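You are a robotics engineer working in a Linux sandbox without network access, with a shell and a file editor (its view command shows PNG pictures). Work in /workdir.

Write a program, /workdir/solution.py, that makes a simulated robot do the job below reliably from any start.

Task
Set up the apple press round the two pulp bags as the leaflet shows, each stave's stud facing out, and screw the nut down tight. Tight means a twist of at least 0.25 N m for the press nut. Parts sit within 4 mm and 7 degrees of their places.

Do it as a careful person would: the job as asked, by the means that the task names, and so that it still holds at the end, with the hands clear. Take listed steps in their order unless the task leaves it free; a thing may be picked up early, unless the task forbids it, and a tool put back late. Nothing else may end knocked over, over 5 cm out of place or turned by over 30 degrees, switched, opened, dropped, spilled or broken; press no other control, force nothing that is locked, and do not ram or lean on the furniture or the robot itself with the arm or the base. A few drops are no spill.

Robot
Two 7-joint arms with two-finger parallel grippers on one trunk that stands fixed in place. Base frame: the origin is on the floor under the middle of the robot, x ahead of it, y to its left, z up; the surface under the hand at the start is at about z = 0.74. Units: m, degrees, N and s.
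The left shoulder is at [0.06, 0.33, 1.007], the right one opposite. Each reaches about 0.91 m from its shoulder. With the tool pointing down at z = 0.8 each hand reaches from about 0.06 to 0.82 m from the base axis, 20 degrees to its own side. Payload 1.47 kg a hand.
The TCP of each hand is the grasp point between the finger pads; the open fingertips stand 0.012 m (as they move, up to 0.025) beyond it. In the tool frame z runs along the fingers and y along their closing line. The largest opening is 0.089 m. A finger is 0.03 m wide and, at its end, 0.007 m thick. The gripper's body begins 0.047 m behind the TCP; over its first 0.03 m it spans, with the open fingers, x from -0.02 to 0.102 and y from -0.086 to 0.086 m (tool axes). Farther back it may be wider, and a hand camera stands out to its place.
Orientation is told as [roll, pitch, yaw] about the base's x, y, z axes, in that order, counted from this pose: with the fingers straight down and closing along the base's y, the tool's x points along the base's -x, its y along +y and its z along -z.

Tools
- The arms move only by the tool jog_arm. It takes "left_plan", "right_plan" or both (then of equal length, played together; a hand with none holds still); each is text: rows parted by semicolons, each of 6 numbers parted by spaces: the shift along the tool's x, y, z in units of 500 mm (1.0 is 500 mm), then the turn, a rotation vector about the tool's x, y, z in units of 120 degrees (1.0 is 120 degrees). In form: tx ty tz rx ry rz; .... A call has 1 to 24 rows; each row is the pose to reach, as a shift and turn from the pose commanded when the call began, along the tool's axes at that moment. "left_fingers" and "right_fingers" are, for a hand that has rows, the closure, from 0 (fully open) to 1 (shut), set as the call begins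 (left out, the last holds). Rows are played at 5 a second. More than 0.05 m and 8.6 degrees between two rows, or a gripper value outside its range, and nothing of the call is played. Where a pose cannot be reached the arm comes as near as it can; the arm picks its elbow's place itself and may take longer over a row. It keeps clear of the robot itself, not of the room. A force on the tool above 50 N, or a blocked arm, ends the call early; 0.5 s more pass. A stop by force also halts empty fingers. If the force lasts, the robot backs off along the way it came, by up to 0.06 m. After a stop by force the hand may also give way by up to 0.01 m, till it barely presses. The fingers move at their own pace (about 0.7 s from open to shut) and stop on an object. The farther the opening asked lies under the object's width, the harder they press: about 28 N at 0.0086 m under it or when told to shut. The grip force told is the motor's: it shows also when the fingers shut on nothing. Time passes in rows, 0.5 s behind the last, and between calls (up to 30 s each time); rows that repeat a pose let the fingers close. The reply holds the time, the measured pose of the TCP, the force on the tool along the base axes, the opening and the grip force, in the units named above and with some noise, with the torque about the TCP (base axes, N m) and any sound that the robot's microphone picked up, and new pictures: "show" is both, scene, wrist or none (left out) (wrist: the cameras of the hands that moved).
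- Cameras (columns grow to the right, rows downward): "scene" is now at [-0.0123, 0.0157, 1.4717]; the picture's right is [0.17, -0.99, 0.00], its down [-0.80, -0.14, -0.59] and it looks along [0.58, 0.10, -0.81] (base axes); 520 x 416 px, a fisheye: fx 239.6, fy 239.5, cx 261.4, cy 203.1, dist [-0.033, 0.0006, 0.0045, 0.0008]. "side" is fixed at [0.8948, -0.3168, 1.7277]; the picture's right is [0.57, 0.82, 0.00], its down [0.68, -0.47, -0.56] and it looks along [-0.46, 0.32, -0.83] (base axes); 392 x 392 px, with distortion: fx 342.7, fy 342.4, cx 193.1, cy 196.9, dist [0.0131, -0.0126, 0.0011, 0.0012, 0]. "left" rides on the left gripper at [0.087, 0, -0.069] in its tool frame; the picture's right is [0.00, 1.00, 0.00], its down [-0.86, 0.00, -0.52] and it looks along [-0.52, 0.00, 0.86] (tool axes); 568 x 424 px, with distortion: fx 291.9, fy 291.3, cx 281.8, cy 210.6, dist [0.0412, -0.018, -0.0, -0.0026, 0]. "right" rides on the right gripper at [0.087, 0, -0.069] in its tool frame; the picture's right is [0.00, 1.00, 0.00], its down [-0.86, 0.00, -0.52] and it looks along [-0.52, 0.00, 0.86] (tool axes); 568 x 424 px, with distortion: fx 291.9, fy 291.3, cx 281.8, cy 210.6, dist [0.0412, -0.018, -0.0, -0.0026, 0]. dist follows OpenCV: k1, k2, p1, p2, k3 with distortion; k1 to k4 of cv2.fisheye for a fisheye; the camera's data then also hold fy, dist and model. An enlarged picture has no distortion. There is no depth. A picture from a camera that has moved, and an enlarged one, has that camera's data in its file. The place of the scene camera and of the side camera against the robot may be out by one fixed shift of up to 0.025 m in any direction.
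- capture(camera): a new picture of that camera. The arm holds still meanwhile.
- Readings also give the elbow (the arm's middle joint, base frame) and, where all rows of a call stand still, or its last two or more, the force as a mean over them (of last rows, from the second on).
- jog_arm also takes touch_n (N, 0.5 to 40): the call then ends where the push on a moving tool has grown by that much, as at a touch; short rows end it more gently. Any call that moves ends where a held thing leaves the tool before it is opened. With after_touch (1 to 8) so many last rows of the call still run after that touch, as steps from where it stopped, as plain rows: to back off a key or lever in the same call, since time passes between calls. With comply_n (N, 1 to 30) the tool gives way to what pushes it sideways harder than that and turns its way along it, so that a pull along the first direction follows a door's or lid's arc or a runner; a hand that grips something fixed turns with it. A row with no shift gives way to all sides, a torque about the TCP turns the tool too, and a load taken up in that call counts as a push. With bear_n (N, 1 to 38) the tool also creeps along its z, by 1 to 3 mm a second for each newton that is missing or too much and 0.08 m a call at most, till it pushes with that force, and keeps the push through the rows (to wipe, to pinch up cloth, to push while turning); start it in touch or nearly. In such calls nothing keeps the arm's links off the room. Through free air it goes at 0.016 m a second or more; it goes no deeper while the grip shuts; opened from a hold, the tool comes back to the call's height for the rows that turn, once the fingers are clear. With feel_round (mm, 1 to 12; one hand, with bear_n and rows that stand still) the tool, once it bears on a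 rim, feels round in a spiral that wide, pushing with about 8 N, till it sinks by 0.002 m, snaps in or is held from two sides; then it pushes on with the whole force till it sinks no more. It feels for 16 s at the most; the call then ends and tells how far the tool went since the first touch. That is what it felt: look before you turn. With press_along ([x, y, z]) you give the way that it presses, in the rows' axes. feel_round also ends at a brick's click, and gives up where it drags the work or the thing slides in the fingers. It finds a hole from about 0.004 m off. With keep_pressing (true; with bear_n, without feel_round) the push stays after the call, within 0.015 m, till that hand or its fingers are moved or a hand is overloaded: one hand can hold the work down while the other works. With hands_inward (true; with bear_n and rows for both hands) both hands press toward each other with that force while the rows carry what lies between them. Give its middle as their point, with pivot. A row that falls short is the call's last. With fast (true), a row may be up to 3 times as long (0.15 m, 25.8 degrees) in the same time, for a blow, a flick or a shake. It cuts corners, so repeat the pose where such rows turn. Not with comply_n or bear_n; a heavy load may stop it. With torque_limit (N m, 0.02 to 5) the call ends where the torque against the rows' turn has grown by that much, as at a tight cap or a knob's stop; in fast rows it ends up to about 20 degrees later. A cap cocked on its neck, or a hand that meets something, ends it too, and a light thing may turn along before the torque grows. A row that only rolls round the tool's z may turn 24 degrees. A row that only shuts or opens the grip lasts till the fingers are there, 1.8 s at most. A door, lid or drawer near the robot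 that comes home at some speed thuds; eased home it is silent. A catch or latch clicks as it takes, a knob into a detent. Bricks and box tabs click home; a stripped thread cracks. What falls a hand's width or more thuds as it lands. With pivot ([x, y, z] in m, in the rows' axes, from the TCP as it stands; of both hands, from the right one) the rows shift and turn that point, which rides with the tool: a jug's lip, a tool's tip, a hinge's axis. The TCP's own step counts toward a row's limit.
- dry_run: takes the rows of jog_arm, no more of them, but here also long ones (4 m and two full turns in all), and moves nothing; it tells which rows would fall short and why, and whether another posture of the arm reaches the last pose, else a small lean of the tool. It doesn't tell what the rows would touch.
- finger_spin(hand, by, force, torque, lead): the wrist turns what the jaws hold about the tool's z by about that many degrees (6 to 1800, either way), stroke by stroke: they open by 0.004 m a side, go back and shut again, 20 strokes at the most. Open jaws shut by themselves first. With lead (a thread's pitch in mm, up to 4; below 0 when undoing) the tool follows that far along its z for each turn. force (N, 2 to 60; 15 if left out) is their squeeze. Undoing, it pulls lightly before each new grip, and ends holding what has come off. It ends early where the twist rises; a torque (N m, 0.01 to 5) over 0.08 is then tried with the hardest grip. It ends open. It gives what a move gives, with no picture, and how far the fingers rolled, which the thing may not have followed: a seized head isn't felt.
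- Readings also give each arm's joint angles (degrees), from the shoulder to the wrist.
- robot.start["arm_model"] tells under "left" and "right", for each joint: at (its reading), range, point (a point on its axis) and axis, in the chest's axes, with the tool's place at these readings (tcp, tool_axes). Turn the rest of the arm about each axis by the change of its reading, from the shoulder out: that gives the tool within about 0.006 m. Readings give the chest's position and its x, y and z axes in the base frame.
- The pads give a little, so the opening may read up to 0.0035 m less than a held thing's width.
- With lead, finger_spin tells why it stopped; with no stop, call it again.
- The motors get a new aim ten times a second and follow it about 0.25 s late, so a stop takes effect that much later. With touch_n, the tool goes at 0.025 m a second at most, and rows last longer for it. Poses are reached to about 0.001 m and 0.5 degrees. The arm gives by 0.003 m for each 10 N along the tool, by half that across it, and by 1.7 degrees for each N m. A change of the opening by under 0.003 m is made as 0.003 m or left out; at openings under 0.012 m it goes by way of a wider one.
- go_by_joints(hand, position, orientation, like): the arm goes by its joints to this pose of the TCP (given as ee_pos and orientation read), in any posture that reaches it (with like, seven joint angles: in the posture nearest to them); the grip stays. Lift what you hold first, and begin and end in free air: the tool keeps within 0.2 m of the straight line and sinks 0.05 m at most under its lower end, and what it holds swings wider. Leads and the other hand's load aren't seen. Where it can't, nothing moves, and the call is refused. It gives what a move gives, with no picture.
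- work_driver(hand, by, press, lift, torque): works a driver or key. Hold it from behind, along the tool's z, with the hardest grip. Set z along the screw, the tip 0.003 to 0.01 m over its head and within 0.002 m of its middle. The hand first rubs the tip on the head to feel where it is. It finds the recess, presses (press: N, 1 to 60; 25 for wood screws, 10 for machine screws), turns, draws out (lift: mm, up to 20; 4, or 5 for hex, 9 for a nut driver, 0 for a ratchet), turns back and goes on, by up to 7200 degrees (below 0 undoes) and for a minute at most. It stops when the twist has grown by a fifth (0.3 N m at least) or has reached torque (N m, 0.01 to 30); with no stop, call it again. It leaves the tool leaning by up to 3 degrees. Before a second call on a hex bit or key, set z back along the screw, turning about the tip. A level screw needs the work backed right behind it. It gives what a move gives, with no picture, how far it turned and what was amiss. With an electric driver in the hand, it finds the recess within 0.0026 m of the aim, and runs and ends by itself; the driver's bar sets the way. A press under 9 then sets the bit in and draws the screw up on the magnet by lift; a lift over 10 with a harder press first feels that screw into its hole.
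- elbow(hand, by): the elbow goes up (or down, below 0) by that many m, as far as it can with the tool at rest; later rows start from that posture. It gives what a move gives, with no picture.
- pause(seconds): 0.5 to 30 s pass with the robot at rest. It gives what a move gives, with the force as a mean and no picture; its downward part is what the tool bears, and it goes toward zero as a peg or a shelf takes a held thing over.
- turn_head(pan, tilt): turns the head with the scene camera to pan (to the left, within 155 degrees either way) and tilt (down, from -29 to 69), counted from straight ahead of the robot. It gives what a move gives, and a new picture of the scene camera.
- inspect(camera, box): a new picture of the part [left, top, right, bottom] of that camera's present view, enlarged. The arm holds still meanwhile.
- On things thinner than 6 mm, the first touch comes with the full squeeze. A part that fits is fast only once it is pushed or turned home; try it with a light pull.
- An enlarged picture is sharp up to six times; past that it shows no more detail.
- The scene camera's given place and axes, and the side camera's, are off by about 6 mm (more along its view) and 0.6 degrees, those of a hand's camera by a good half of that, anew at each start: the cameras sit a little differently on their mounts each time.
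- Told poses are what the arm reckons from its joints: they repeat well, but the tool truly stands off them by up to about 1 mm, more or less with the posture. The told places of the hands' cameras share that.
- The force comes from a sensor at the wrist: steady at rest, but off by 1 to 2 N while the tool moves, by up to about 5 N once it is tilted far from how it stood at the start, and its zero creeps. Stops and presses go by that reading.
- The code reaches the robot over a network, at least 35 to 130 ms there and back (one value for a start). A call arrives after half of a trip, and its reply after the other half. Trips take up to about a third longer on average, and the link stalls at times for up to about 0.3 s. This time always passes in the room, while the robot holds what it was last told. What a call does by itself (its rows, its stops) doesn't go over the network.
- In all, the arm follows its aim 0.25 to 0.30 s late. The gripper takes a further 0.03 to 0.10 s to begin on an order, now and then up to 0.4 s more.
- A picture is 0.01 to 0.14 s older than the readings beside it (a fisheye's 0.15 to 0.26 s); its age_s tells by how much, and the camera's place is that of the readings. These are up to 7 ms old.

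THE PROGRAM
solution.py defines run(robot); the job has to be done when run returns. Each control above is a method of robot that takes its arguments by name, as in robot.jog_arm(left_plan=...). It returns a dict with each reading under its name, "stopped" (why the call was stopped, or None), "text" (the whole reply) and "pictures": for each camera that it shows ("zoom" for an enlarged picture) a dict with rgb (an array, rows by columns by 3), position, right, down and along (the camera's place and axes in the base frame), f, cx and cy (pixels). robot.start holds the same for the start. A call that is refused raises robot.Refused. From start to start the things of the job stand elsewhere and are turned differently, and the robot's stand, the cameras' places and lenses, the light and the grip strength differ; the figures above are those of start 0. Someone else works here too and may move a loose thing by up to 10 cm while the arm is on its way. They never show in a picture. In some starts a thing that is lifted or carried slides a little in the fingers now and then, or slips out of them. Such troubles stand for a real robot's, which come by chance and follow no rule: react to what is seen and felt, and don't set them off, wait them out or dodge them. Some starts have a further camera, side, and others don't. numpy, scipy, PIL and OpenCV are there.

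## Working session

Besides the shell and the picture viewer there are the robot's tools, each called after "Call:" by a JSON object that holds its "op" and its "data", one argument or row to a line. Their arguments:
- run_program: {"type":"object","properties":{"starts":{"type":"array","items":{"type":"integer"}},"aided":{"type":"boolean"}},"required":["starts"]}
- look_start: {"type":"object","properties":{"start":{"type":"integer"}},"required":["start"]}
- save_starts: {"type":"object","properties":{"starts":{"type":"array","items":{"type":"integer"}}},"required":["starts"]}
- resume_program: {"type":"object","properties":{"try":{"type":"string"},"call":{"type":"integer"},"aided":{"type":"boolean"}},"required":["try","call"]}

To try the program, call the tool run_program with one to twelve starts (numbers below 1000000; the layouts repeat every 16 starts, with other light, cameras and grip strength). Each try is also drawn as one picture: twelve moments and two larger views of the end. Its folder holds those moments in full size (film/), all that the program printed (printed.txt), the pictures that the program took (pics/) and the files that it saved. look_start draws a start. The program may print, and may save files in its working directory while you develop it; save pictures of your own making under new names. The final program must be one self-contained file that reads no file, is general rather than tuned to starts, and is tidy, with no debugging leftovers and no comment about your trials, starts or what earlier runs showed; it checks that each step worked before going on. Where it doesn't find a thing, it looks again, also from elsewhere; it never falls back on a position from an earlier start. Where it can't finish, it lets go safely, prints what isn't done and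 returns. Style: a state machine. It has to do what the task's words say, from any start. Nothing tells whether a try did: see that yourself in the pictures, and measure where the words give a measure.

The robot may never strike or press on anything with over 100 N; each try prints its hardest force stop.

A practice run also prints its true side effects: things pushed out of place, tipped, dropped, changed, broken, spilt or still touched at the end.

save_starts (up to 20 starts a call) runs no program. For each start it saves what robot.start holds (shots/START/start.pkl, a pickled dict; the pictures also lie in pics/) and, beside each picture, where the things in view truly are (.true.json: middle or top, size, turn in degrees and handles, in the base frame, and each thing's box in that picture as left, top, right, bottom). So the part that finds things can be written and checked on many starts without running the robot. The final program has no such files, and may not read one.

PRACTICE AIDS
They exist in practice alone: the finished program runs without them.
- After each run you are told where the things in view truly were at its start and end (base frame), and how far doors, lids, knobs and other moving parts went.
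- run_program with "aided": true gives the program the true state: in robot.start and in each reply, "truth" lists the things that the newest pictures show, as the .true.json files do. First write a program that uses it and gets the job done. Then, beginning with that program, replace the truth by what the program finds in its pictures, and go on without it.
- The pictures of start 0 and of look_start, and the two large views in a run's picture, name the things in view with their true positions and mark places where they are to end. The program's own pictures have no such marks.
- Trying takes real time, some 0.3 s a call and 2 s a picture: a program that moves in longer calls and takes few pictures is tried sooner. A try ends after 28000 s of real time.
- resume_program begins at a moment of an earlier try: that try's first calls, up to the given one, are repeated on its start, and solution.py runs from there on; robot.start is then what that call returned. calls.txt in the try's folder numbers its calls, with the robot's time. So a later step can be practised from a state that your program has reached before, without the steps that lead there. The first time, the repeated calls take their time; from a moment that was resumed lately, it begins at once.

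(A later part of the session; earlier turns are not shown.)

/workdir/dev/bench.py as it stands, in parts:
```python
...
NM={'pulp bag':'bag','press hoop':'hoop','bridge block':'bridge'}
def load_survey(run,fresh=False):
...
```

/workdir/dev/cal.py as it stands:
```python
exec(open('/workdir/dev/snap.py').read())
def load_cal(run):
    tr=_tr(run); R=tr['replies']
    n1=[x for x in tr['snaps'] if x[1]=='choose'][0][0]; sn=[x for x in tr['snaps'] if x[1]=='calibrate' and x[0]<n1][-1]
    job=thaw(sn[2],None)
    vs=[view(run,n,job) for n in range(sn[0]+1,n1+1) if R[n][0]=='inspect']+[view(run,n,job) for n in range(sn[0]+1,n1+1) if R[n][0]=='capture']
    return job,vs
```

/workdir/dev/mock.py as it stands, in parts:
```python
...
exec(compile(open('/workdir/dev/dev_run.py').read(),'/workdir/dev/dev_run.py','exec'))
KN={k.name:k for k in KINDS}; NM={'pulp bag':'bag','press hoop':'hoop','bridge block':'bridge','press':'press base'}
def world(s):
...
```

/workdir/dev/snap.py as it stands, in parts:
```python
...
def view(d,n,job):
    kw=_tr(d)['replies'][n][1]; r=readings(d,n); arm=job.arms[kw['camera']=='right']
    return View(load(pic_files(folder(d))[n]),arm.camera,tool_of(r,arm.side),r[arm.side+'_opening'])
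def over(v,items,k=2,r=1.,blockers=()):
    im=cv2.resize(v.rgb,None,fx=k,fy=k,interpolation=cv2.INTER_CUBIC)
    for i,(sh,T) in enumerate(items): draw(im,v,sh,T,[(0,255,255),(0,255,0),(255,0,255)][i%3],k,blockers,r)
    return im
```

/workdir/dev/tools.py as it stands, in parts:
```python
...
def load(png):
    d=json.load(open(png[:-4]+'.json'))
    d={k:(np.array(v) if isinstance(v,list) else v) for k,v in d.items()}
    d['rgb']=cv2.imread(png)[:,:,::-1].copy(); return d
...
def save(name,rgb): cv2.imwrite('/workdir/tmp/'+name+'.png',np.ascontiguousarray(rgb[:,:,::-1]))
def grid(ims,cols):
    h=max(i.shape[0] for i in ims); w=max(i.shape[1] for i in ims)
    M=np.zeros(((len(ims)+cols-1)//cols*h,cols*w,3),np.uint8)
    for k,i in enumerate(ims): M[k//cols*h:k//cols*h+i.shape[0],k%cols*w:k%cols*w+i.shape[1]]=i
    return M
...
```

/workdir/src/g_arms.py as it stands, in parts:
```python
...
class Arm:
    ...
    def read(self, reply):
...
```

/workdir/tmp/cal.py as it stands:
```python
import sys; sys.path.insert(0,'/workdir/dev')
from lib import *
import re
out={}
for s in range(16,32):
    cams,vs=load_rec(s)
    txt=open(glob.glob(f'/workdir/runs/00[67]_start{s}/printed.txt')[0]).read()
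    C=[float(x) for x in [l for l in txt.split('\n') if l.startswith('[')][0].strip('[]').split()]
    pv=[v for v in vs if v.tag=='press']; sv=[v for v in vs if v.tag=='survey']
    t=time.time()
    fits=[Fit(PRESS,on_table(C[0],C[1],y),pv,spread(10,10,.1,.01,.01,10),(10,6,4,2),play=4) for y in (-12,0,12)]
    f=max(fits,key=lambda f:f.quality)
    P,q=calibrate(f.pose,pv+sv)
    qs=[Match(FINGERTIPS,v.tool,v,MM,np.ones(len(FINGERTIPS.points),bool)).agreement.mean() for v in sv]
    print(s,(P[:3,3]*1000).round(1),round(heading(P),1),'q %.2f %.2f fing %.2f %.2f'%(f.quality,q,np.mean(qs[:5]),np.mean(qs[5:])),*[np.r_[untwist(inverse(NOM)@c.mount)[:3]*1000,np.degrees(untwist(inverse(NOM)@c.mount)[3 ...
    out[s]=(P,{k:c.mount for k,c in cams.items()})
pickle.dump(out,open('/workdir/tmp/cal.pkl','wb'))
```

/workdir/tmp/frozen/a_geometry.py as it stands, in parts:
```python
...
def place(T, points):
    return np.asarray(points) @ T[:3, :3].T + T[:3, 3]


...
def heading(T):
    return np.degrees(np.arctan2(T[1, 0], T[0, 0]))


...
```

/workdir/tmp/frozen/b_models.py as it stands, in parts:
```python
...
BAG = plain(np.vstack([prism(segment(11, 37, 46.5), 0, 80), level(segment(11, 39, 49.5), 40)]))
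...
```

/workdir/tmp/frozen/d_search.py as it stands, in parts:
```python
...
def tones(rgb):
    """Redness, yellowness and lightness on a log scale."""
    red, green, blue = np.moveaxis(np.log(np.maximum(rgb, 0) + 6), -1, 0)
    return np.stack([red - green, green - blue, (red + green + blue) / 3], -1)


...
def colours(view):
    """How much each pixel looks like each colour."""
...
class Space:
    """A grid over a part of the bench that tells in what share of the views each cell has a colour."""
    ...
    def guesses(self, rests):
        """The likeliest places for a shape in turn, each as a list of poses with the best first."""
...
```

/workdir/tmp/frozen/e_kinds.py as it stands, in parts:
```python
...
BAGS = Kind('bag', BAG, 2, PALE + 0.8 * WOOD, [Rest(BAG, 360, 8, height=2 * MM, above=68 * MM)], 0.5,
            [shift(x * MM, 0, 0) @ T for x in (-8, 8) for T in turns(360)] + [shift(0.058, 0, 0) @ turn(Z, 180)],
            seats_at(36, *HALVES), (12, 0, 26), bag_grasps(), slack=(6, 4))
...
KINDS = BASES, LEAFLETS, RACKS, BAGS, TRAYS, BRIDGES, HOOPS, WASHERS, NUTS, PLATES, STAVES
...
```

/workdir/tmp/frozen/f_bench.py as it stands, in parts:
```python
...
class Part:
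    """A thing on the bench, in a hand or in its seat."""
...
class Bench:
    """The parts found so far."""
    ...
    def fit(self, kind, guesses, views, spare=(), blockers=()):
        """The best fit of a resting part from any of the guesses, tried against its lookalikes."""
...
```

```bash
cd /workdir && cat > tmp/v1.py <<'EOF'
__name__='x'
exec(open('/workdir/dev/bench.py').read())
def note(*a): pass
run=sys.argv[1]
press,wide,th=load_survey(run)
found=pickle.load(open(f'/workdir/tmp/found_{run}.pkl','rb')); kinds={k.name:k for k in KINDS}
idx=[int(a) for a in sys.argv[2:]] or range(len(wide))
ims=[over(wide[i],[(kinds[n].shape,T) for n,T in found],1,.6) for i in idx]
save(grid(ims,3),'/workdir/tmp/a.png')
EOF
sed -n 1,40p dev/tools.py; python3 tmp/v1.py 030_start1
```

```text
import numpy as np, cv2, json, glob, os, pickle
from scipy.spatial.transform import Rotation as Rot
np.set_printoptions(precision=4,suppress=True,linewidth=200)
def load(png):
    d=json.load(open(png[:-4]+'.json'))
    d={k:(np.array(v) if isinstance(v,list) else v) for k,v in d.items()}
    d['rgb']=cv2.imread(png)[:,:,::-1].copy(); return d
class V:
    def __init__(s,pic,delta=np.zeros(6)):
        s.pic=pic; s.f=pic['f']; s.cx=pic['cx']; s.cy=pic['cy']; s.rgb=pic['rgb']
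        if pic.get('model')=='radial':
            K=np.array([[s.f,0,s.cx],[0,pic['fy'],s.cy],[0,0,1]]);K2=K.copy();K2[1,1]=s.f
            s.rgb=cv2.undistort(s.rgb,K,pic['dist'],None,K2)
        s.set(delta)
    def set(s,delta):
        A=Rot.from_matrix(np.array([s.pic['right'],s.pic['down'],s.pic['along']]).T).as_matrix()
        s.pos=s.pic['position']+A@delta[:3]; s.A=A@Rot.from_rotvec(delta[3:]).as_matrix()
    def proj(s,P):
        q=(np.asarray(P)-s.pos)@s.A
        return q[...,:2]/q[...,2:]*s.f+[s.cx,s.cy]
    def ray(s,uv):
        uv=np.asarray(uv,float); d=np.concatenate([(uv-[s.cx,s.cy])/s.f,np.ones(uv.shape[:-1]+(1,))],-1)@s.A.T
        return d/np.linalg.norm(d,axis=-1,keepdims=True)
    def onz(s,uv,z):
        d=s.ray(uv); return s.pos+d*((z-s.pos[2])/d[...,2:])
    def ortho(s,c,yaw,z,half,res):
        n=int(2*half/res); g=(np.arange(n)-n/2+.5)*res
        X,Y=np.meshgrid(g,-g); a=np.radians(yaw)
        P=np.stack([c[0]+X*np.cos(a)-Y*np.sin(a),c[1]+X*np.sin(a)+Y*np.cos(a),0*X+z],-1)
        uv=s.proj(P).astype(np.float32)
        return cv2.remap(s.rgb,uv[...,0],uv[...,1],cv2.INTER_LINEAR)
def tri(vs,uvs):
    M=np.zeros((3,3));b=np.zeros(3)
    for v,uv in zip(vs,uvs):
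        d=v.ray(uv);Q=np.eye(3)-np.outer(d,d);M+=Q;b+=Q@v.pos
    P=np.linalg.solve(M,b); return P,np.array([np.linalg.norm(v.proj(P)-uv) for v,uv in zip(vs,uvs)])
def save(name,rgb): cv2.imwrite('/workdir/tmp/'+name+'.png',np.ascontiguousarray(rgb[:,:,::-1]))
def grid(ims,cols):
    h=max(i.shape[0] for i in ims); w=max(i.shape[1] for i in ims)
    M=np.zeros(((len(ims)+cols-1)//cols*h,cols*w,3),np.uint8)Traceback (most recent call last):
  File "/workdir/tmp/v1.py", line 9, in <module>
    save(grid(ims,3),'/workdir/tmp/a.png')
    ~~~~^^^^^^^^^^^^^^^^^^^^^^^^^^^^^^^^^^
  File "/workdir/dev/tools.py", line 37, in save
    def save(name,rgb): cv2.imwrite('/workdir/tmp/'+name+'.png',np.ascontiguousarray(rgb[:,:,::-1]))
                                    ~~~~~~~~~~~~~~~^~~~~
numpy._core._exceptions._UFuncNoLoopError: ufunc 'add' did not contain a loop with signature matching types (dtype('<U13'), dtype('uint8')) -> None
```

```bash
cd /workdir && sed -i "s#save(grid(ims,3),'/workdir/tmp/a.png')#save('a',grid(ims,3))#" tmp/v1.py && python3 tmp/v1.py 030_start1
```

```text
(no output)
```

View /workdir/tmp/a.png

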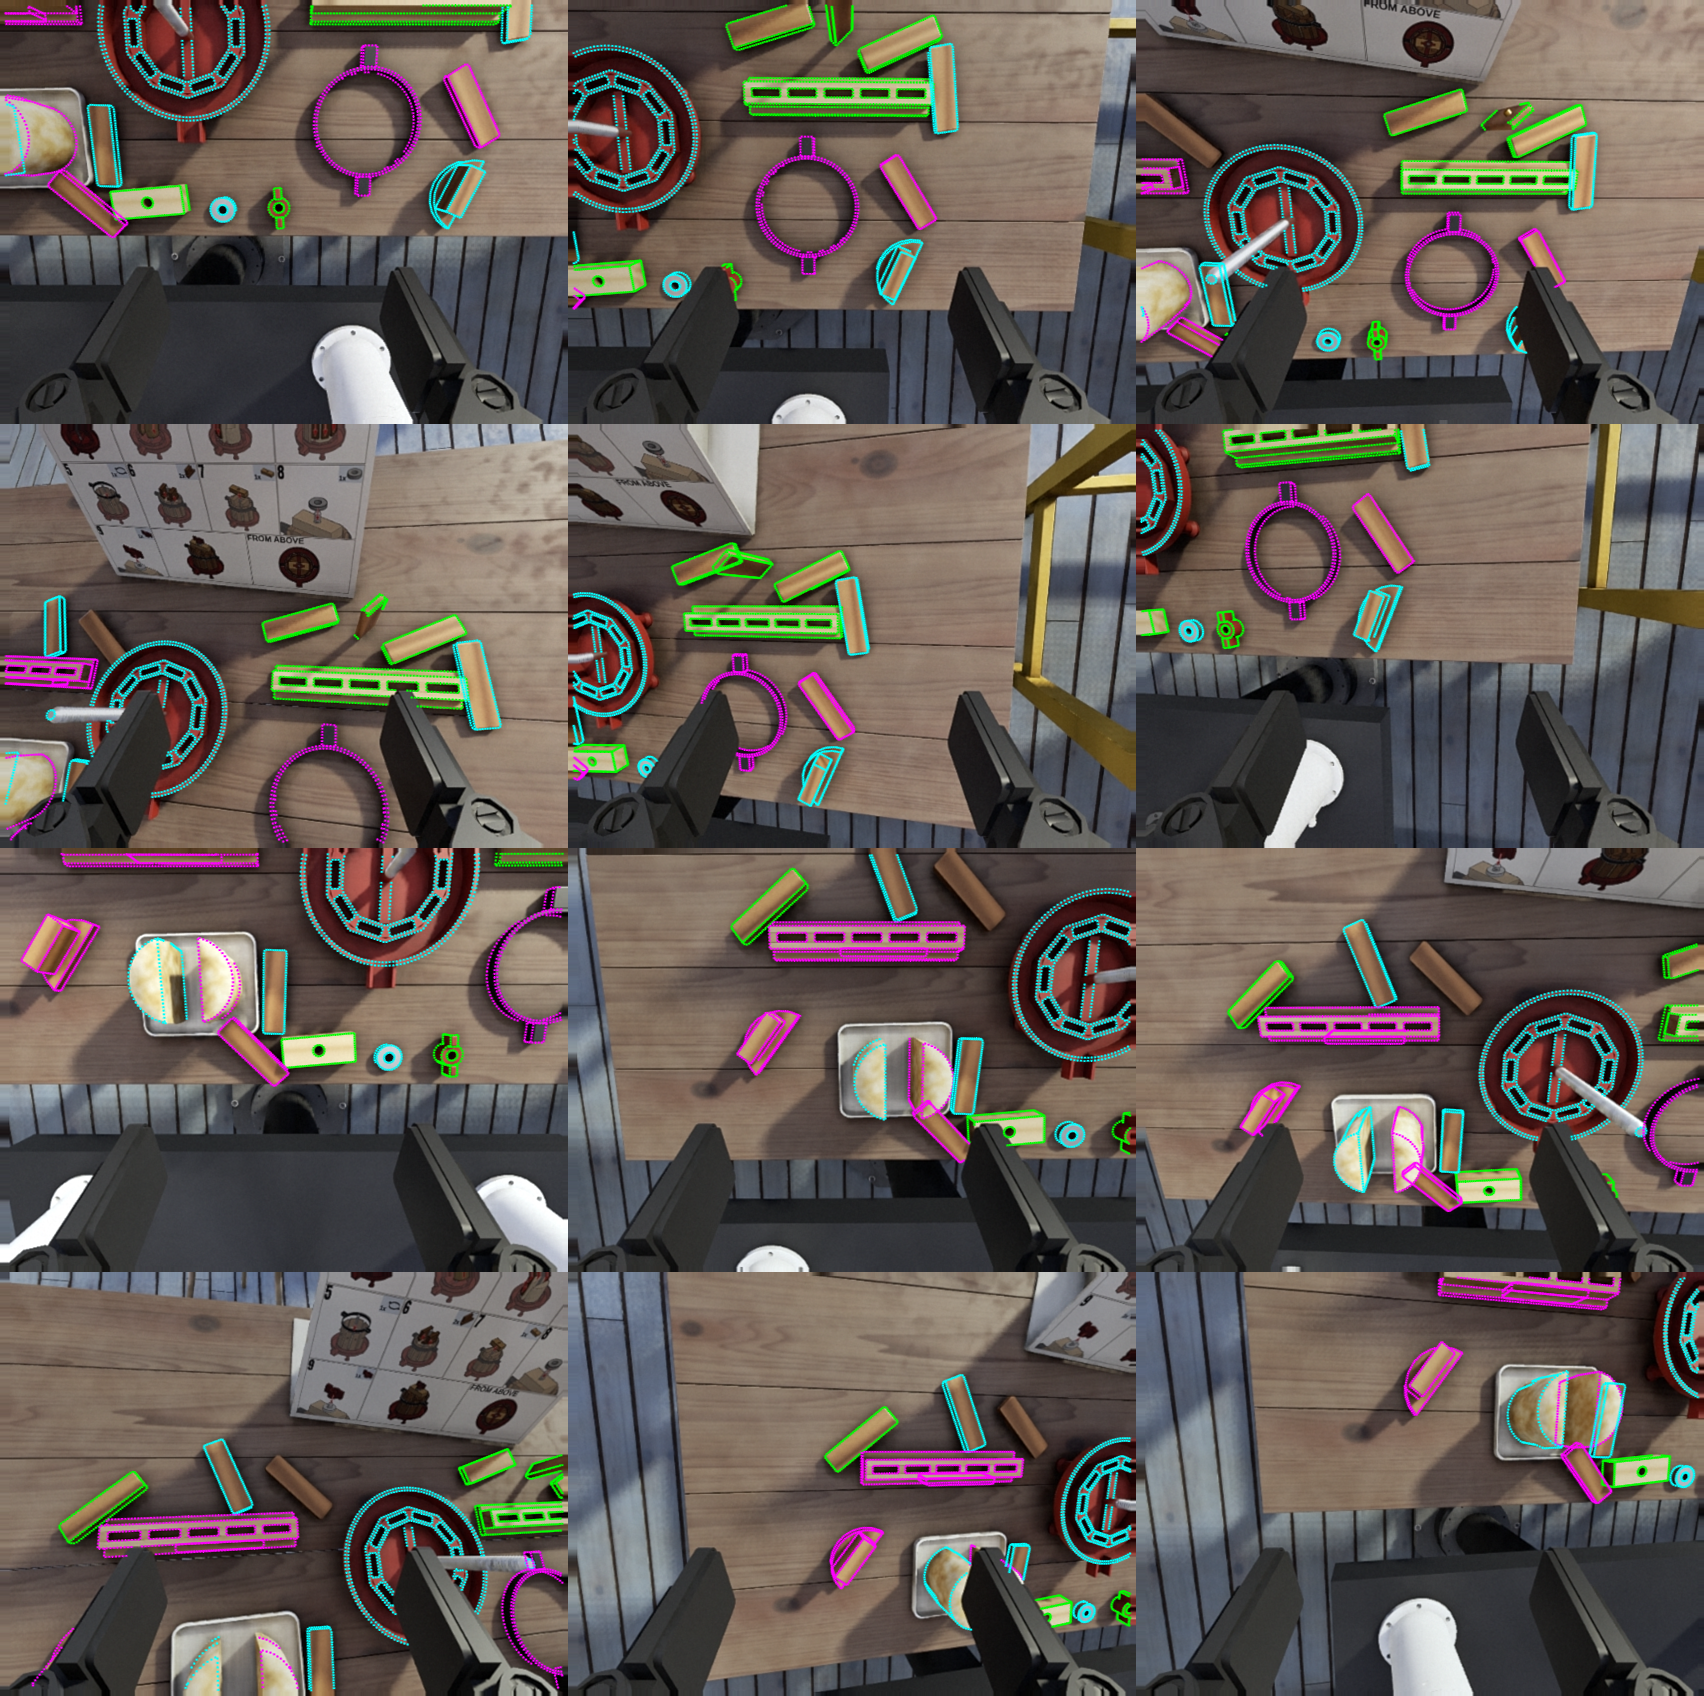

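```bash
cd /workdir && python3 - <<'EOF'
exec(open('/workdir/dev/lib.py').read())
np.set_printoptions(precision=0,suppress=True)
for f in sorted(glob.glob('tmp/found_03*.pkl')):
    L=pickle.load(open(f,'rb')); p=L[0][1]
    print(f[10:-4],p[:2,3]*1000,round(heading(p)),*[f'{n[:4]} {(T[:2,3]-p[:2,3])*1000} {heading(T):.0f}' for n,T in L if n in('leaflet','tray','rack')])
EOF
python3 tmp/v1.py 032_start109 0 1 3 6 7 9; cp tmp/a.png tmp/b.png; python3 tmp/v1.py 032_start110 0 1 6;  cp tmp/a.png tmp/c.png; python3 tmp/v1.py 032_start105 0 1 6; python3 -c "
import cv2,numpy as np
cv2.imwrite('tmp/a.png',np.vstack([cv2.imread(f'tmp/{x}.png') for x in 'bca']))"
```

```text
030_start1 [ 535. -100.] 0 rack [  55. -281.] -0 rack [ 56. 280.] -0
030_start2 [485.   0.] 0 leaf [177.  11.] -2 rack [ 55. 280.] -0 rack [  55. -280.] 0 tray [-115.  236.] -90
032_start100 [485.  -0.] 0 leaf [222.  42.] -1 rack [ 55. 280.] 0 rack [ 102. -279.] -7 tray [-136.  257.] 85
032_start101 [485. 100.] 0 leaf [186.   6.] 7 rack [  98. -287.] 7 rack [ 55. 280.] -0 tray [-115.  236.] 90
032_start102 [535. 100.] 0 leaf [201. 100.] -4 rack [ 55. 280.] -0 rack [  55. -280.] -0 tray [-114.  235.] -90
032_start103 [534. -50.] 0 leaf [194.  66.] 2 rack [  55. -280.] 0 rack [132. 244.] 2 tray [-176.  238.] -3
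032_start104 [536. -50.] 0 leaf [204.  10.] 6 rack [ 55. 280.] 0 rack [  56. -280.] -0 tray [-115.  235.] -90
032_start105 [535. -50.] 0 leaf [149.  34.] 8 rack [ 55. 280.] -0 rack [  49. -280.] 1 tray [-103.  275.] -86
032_start106 [485. 100.] 0 leaf [175.   4.] -3 rack [ 55. 278.] -2 rack [  55. -280.] -0 tray [-115.  235.] -90
032_start107 [535.  -1.] 0 leaf [210.  -7.] 9 rack [ 56. 281.] -0 rack [  55. -280.] -0 tray [-155.  263.] 84
032_start108 [485.   0.] 0 leaf [211.  34.] -4 rack [ 75. 291.] -1 tray [-96. 249.] -91 rack [  36. -258.] -1
032_start109 [485.  -0.] 0 rack [ 81. 317.] -1 rack [  70. -326.] -2 tray [-99. 254.] 77
032_start110 [485.  -0.] 0 leaf [167.  -2.] 10 rack [ 73. 269.] -1 tray [-115.  235.] -90 rack [  55. -280.] -0
032_start111 [585. -50.] 0 leaf [209. -38.] 7 rack [  55. -280.] 0 rack [ 33. 256.] 16 tray [-116.  223.] 85
```

View /workdir/tmp/a.png

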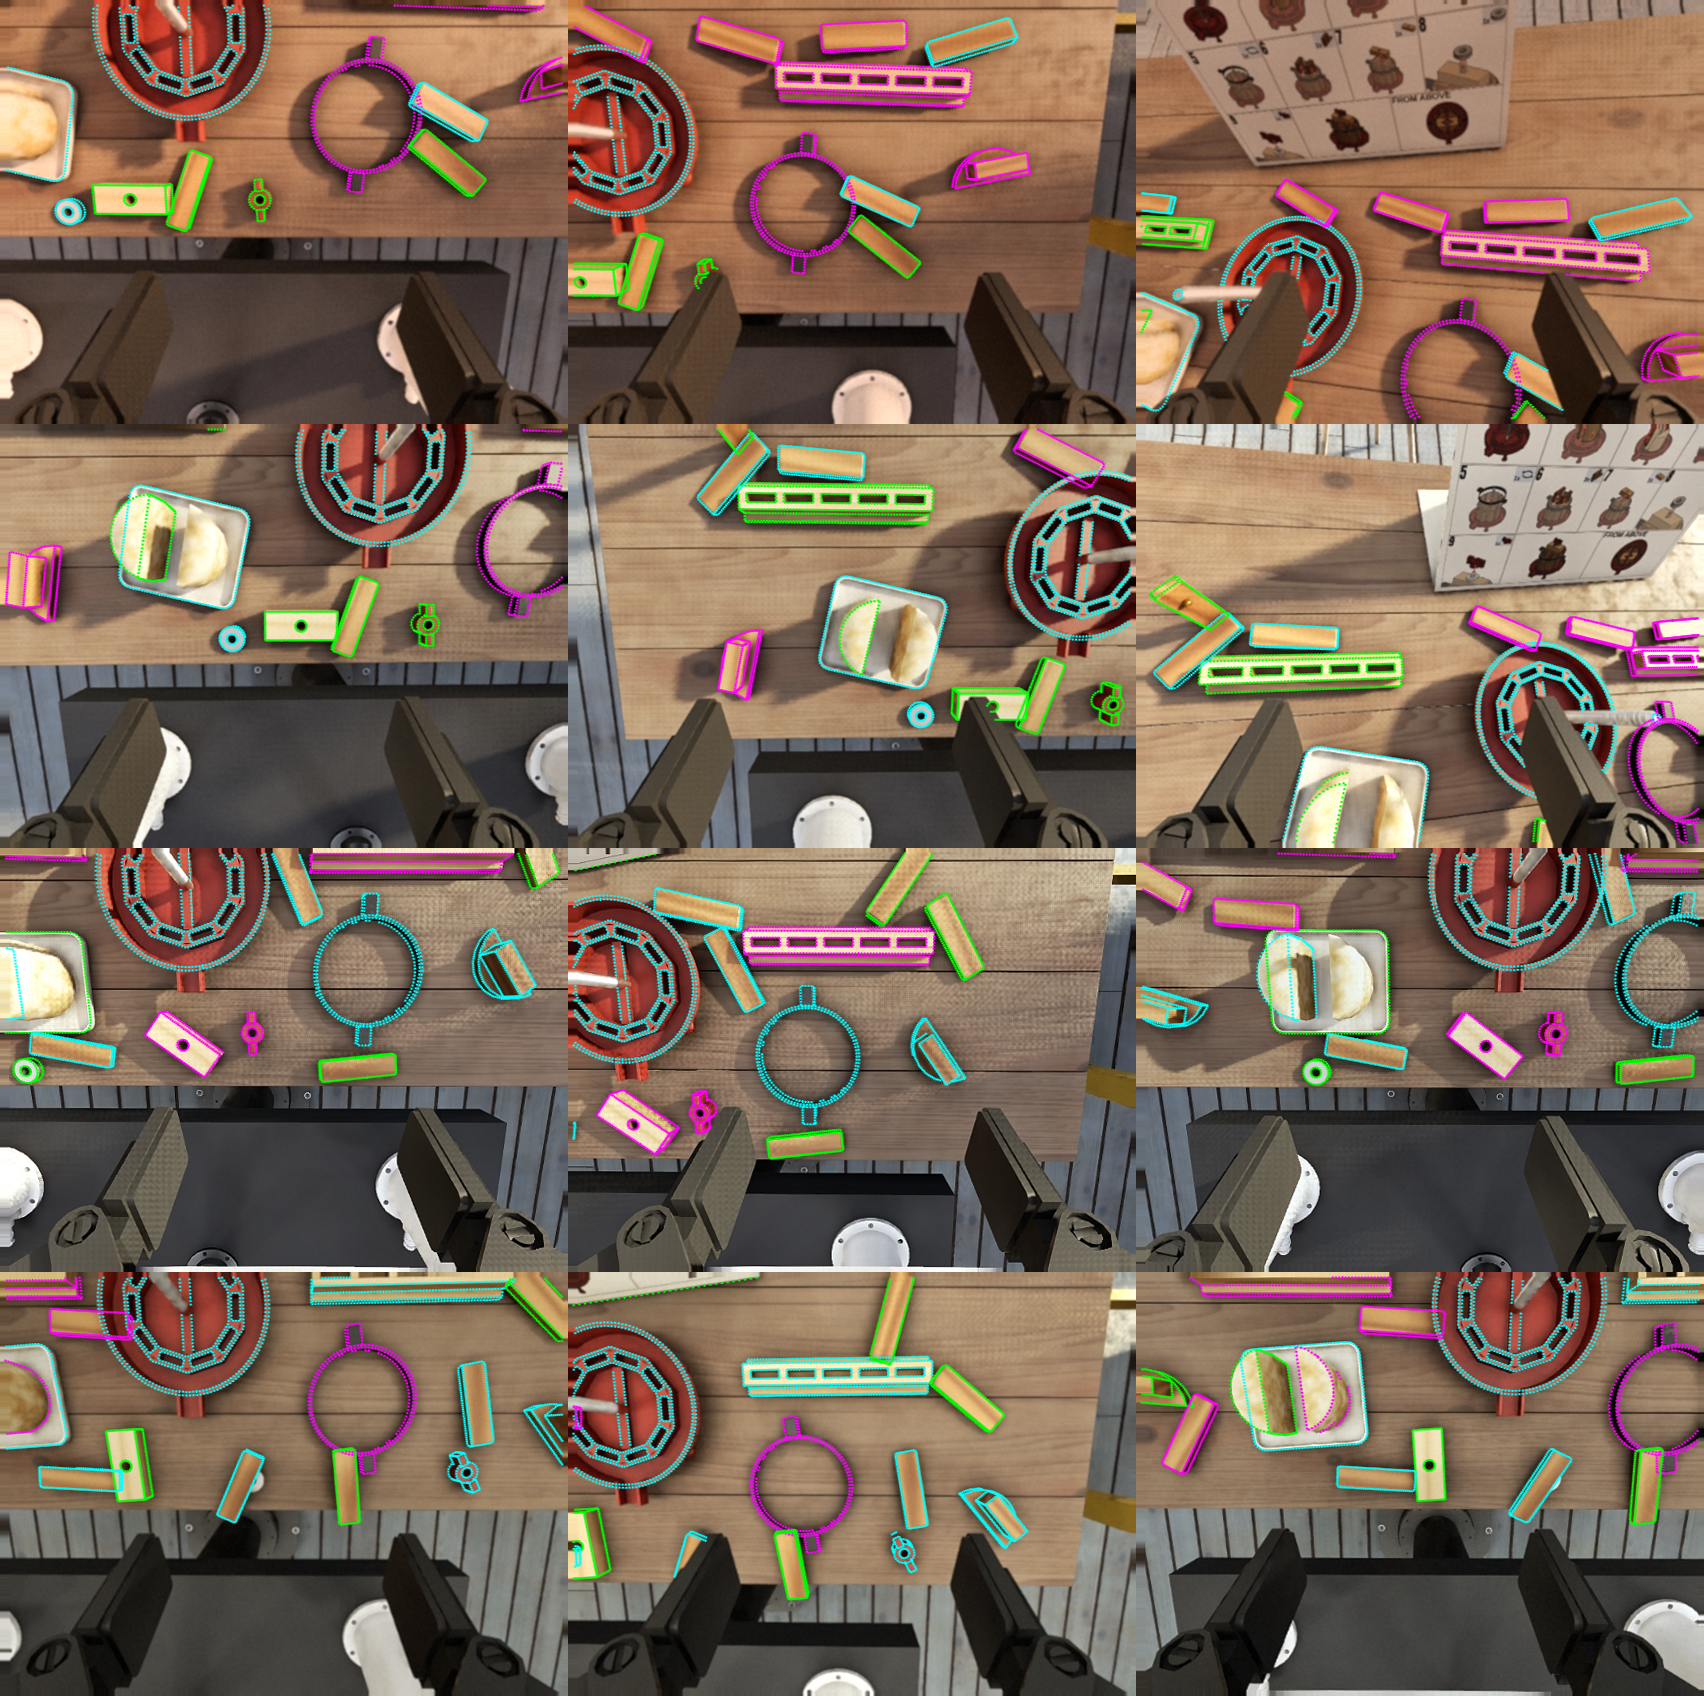

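```bash
cd /workdir && cat > tmp/v2.py <<'EOF'
__name__='x'
exec(open('/workdir/dev/bench.py').read())
def note(*a): pass
ims=[]
for run,idx in (('030_start1',(3,7)),('032_start109',(3,6)),('032_start109',(9,0)),('032_start110',(3,6)),('032_start106',(3,9))):
    press,wide,th=load_survey(run)
    for i in idx:
        v=wide[i]; t=tones(v.smooth)-v.camera.table_tone; c=colours(v)
        a=np.clip(128+np.dstack([t[...,0]*400,t[...,1]*400,t[...,2]*120]),0,255).astype(np.uint8)
        row=[v.rgb]+[np.dstack([a[...,k]]*3) for k in range(3)]+[(np.dstack([c[...,0],c[...,1],c[...,3]])*255).astype(np.uint8)]
        ims+=[cv2.resize(x,None,fx=.55,fy=.55,interpolation=cv2.INTER_AREA) for x in row]
    print(run,[v.camera.table_tone for v in wide[::6]])
save('a',grid(ims,5))
EOF
python3 tmp/v2.py
```

```text
030_start1 [array([0.17, 0.15, 4.67], dtype=float32), array([0.15, 0.13, 4.69], dtype=float32)]
032_start109 [array([0.36, 0.35, 4.81], dtype=float32), array([0.19, 0.24, 5.  ], dtype=float32)]
032_start109 [array([0.36, 0.35, 4.81], dtype=float32), array([0.19, 0.24, 5.  ], dtype=float32)]
032_start110 [array([0.16, 0.17, 4.82], dtype=float32), array([0.16, 0.17, 4.66], dtype=float32)]
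032_start106 [array([0.17, 0.17, 4.79], dtype=float32), array([0.19, 0.16, 4.58], dtype=float32)]
```

View /workdir/tmp/a.png

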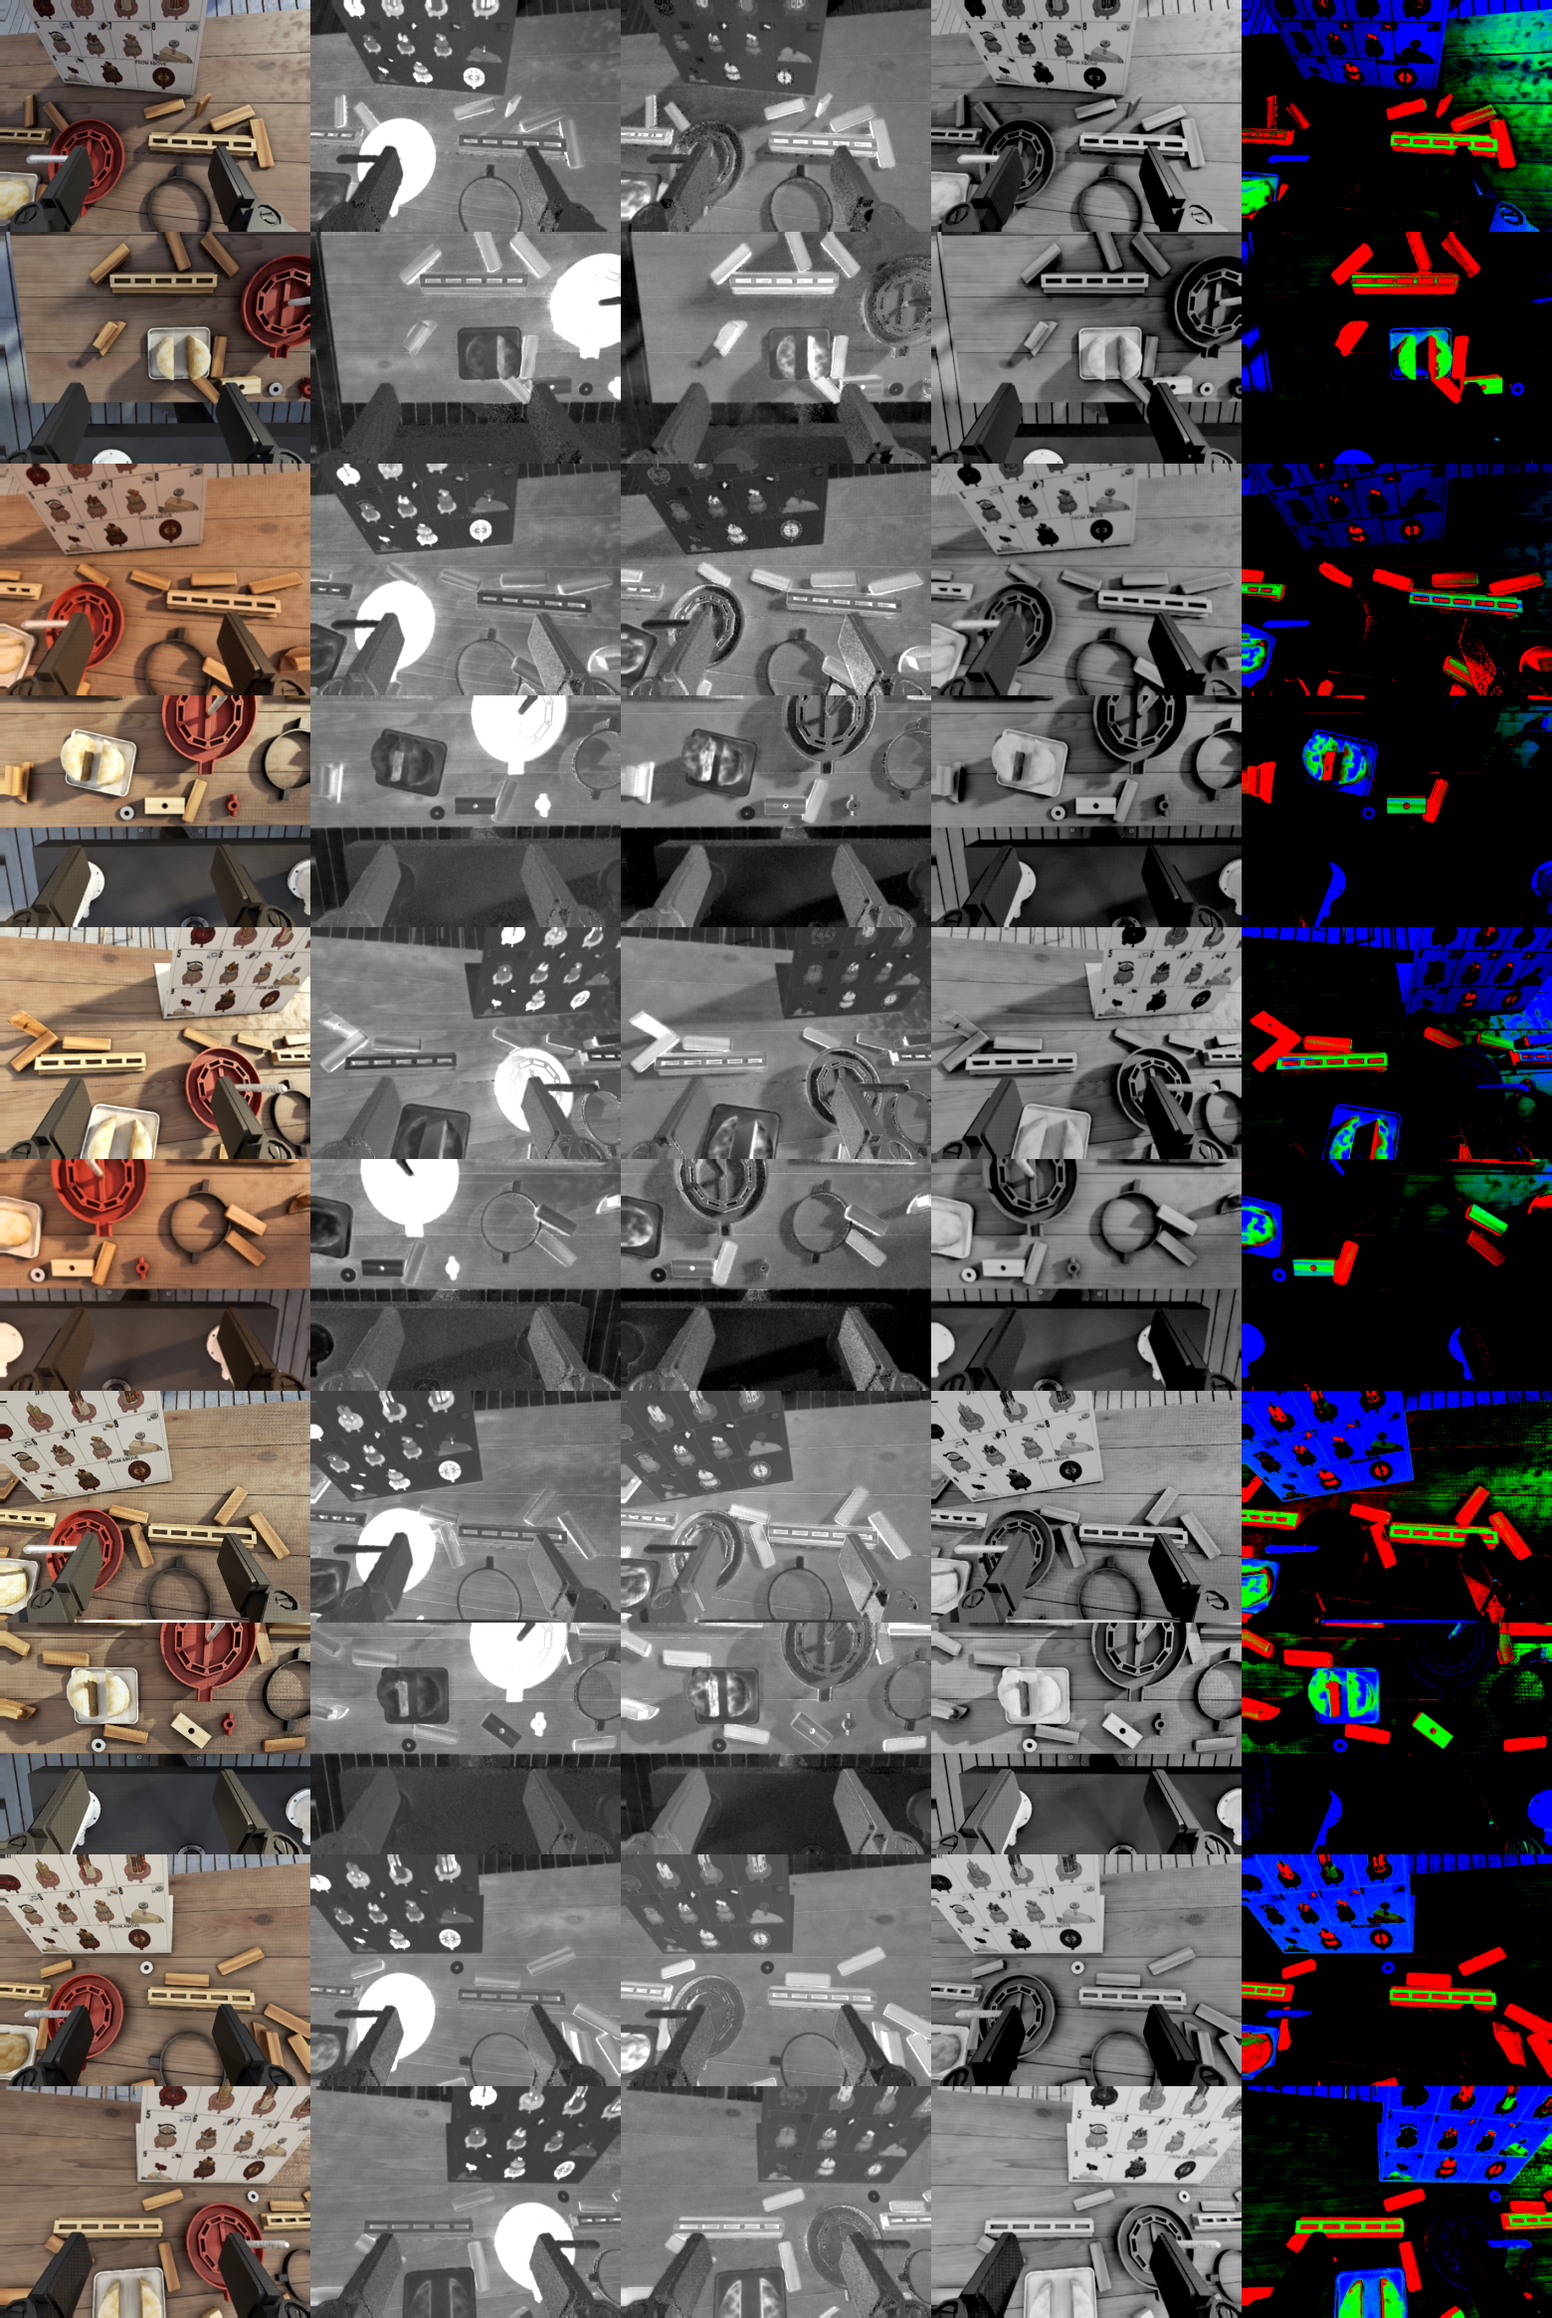

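```bash
cd /workdir && cat > tmp/v3.py <<'EOF'
__name__='x'
exec(open('/workdir/dev/bench.py').read())
def note(*a): pass
np.set_printoptions(precision=0,suppress=True)
kinds={k.name:k for k in KINDS}
def probe(run,name,n=6):
    press,wide,th=load_survey(run); kind=kinds[name]
    found=pickle.load(open(f'/workdir/tmp/found_{run}.pkl','rb'))
    b=Bench(); b.press.pose=press; b.parts+=[Part(kinds[m],T) for m,T in found if KINDS.index(kinds[m])<KINDS.index(kind) and m!='press base']
    mid=press[:3,3]+.03*X
    print(run,name,[np.array(t['centre'])*1000 for t in th if NM.get(t['name'],t['name'])==name])
    for poses in itertools.islice(Space(wide,mid[:2]-[.38,.7],mid[:2]+[.38,.7],kind.colour,b.parts).guesses(kind.rests),n):
        f=b.fit(kind,poses[:7],wide)
        print('  ',place(poses[0],kind.shape.middle)*1000,[round(heading(T)) for T in poses[:7]],'->',place(f.pose,kind.shape.middle)*1000,round(heading(f.pose)),round(f.quality,2),round(f.cover,2))
for a in sys.argv[1:]: probe(*a.split(':'))
EOF
python3 tmp/v3.py 032_start109:bag 032_start110:bag 030_start1:tray
```

```text
032_start109 bag [array([395., 294., 784.]), array([376., 214., 784.])]
   [591. 412. 782.] [-124, -116, -132, -108, 60, 52, 44] -> [600. 410. 782.] 42 0.28 0.56
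   [639. 432. 782.] [-28, -36, 148, -44, -20, 140, 164] -> [632. 428. 782.] -46 0.27 0.51
   [619. 416. 782.] [-52, -68, -60, -44, -76, 148, -84] -> [613. 416. 782.] -78 0.27 0.53
   [599. 328. 782.] [-12, -4, 4, -180, 12, -164, 20] -> [595. 332. 782.] -1 0.29 0.6
   [587. 324. 782.] [-172, 4, -180, 172, -4, -12, 12] -> [595. 332. 782.] -1 0.29 0.6
   [383. 224. 782.] [-84, -100, -92, 84, -108, 76, 92] -> [376. 216. 782.] -99 0.27 0.39
032_start110 bag [array([370., 276., 784.]), array([370., 194., 784.])]
   [375. 280. 782.] [84, 92, 76, 100, 68, -76, -68] -> [370. 277. 783.] 90 0.66 0.82
   [367. 212. 782.] [92, -84, -92, 108, 84, -100, -76] -> [373. 200. 782.] -77 0.26 0.62
   [ 555. -400.  782.] [-52, -44, -60, -36, 116, 132, 140] -> [ 557. -402.  782.] -59 0.36 0.42
   [335. 244. 782.] [-180, 172, 164, -172, -164, -4, 4] -> [340. 254. 782.] 164 0.3 0.71
   [779. 128. 782.] [44, -164, 52, 36, -156, -172, -148] -> [779. 128. 782.] 44 0.0 0.0
   [ 575. -104.  782.] [172, 20, -180, 4, 164, -172, -20] -> [ 580. -104.  782.] -18 0.23 0.63
030_start1 tray []
   [ 849. -312.  747.] [-12, -6, -90, -18, 30, -24, 84] -> [ 855. -305.  747.] 82 0.21 0.51
   [ 861. -300.  747.] [-90, 78, 84, -12, -84, 72, -18] -> [ 866. -307.  747.] 82 0.21 0.53
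   [ 841. -284.  747.] [-42, -30, -24, -48, -36, 72, -18] -> [ 849. -290.  747.] 70 0.2 0.45
   [ 845. -296.  747.] [-24, 78, -30, -42, -12, -36, -90] -> [ 851. -300.  747.] -91 0.18 0.49
   [ 833. -312.  747.] [-6, -18, 30, -12, 24, 36, 42] -> [ 834. -313.  747.] -4 0.17 0.5
   [ 829. -292.  747.] [-30, -36, -42, -24, -18, 42, -12] -> [ 837. -291.  747.] -38 0.2 0.45
```

```bash
cd /workdir && cat > tmp/v4.py <<'EOF'
__name__='x'
exec(open('/workdir/dev/bench.py').read())
def note(*a): pass
np.set_printoptions(precision=0,suppress=True)
kinds={k.name:k for k in KINDS}
runs=[r for r in sorted(os.listdir('runs')) if r[:3] in('030','032')]
def ramp(x, start, end): return np.clip((x - start) / (end - start), 0, 1)
def mk(v):
    @functools.lru_cache(20)
    def colours(view):
        red, yellow, light = np.moveaxis(tones(view.smooth) - view.camera.table_tone, -1, 0)
        wood = ramp(yellow, 0.06, 0.16) * ramp(red - 0.45 * yellow, -0.16, -0.09) * ramp(red - yellow, 0.2, 0.05)
        pale = ramp(light, 0.15, 0.45) * ramp(red, 0.0, -0.07) * ramp(yellow, -0.12, -0.04)
        if v==1: pale = ramp(light, 0.15, 0.45) * ramp(red, 0.0, -0.07) * ramp(yellow-red, 0.0, 0.06)
        if v==2: pale = ramp(light, 0.1, 0.4) * ramp(red, 0.0, -0.07) * ramp(yellow-red, 0.02, 0.08)
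        if v==3: pale = ramp(light, 0., 0.3) * ramp(red, 0.02, -0.05) * ramp(yellow-red, 0.04, 0.09)
        white = ramp(light, 0.1, 0.35) * ramp(yellow, -0.02, -0.09)
        grey = ramp(red + yellow, -0.08, -0.22) * ramp(light, 0.2, 0.0)
        return np.dstack([wood, pale, ramp(red - yellow, 0.15, 0.4), white, grey])
    return colours
for run in runs[int(sys.argv[1])::2]:
    press,wide,th=load_survey(run); kind=BAGS; mid=press[:3,3]+.03*X
    found=pickle.load(open(f'/workdir/tmp/found_{run}.pkl','rb'))
    b=Bench(); b.press.pose=press; b.parts+=[Part(kinds[m],T) for m,T in found if m in('rack','leaflet')]
    tr=[np.array(t['centre']) for t in th if t['name']=='pulp bag']; out=[]
    for v in range(4):
        colours=mk(v)
        g=[place(p[0],BAG.middle) for p in itertools.islice(Space(wide,mid[:2]-[.38,.7],mid[:2]+[.38,.7],kind.colour,b.parts).guesses(kind.rests),12)]
        d=np.linalg.norm(np.array(g)[:,None]-np.array(tr),axis=2)
        out.append(' '.join(f'{k}:{m*1000:2.0f}' for k,m in zip(d.argmin(0),d.min(0))))
    print(run,*out,sep=' | ')
EOF
export OMP_NUM_THREADS=1; (python3 tmp/v4.py 0 & python3 tmp/v4.py 1; wait) | sort
```

```text
030_start1 | 0: 3 1: 7 | 0: 3 1: 2 | 0: 3 1: 2 | 0: 3 1: 2
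030_start2 | 0: 2 1: 4 | 1: 5 0: 4 | 1: 2 0: 4 | 1: 5 0: 4
032_start100 | 1: 5 0: 3 | 1: 5 0: 3 | 1: 5 0: 3 | 1: 5 0: 3
032_start101 | 0: 4 1: 5 | 0: 8 1: 5 | 1: 8 0: 5 | 1: 8 0: 5
032_start102 | 0: 4 1: 4 | 0: 5 1: 4 | 1: 2 0: 4 | 1: 2 0: 4
032_start103 | 1: 4 0: 3 | 1: 4 0: 8 | 1: 4 0: 3 | 1: 4 0:11
032_start104 | 1: 3 0: 3 | 1: 6 0: 3 | 1: 6 0: 3 | 2: 8 0: 9
032_start105 | 0: 4 1: 3 | 1: 4 0: 3 | 0: 4 1: 3 | 0: 4 1: 4
032_start106 | 0: 2 1: 4 | 0: 5 1: 4 | 0: 5 1: 4 | 1: 5 0: 4
032_start107 | 1: 3 0: 4 | 1: 7 0: 7 | 1: 7 0: 7 | 1: 7 0: 7
032_start108 | 1: 4 0: 4 | 1: 4 0: 4 | 1: 4 0: 5 | 1: 4 0: 5
032_start109 | 6: 6 5:12 | 0: 6 1: 6 | 0: 6 1: 6 | 2: 5 0: 6
032_start110 | 0: 7 1:18 | 1: 7 2:15 | 0: 7 1:12 | 0: 9 2:12
032_start111 | 0: 4 1: 7 | 0: 8 1: 4 | 1: 3 0: 4 | 0: 4 1: 4
```

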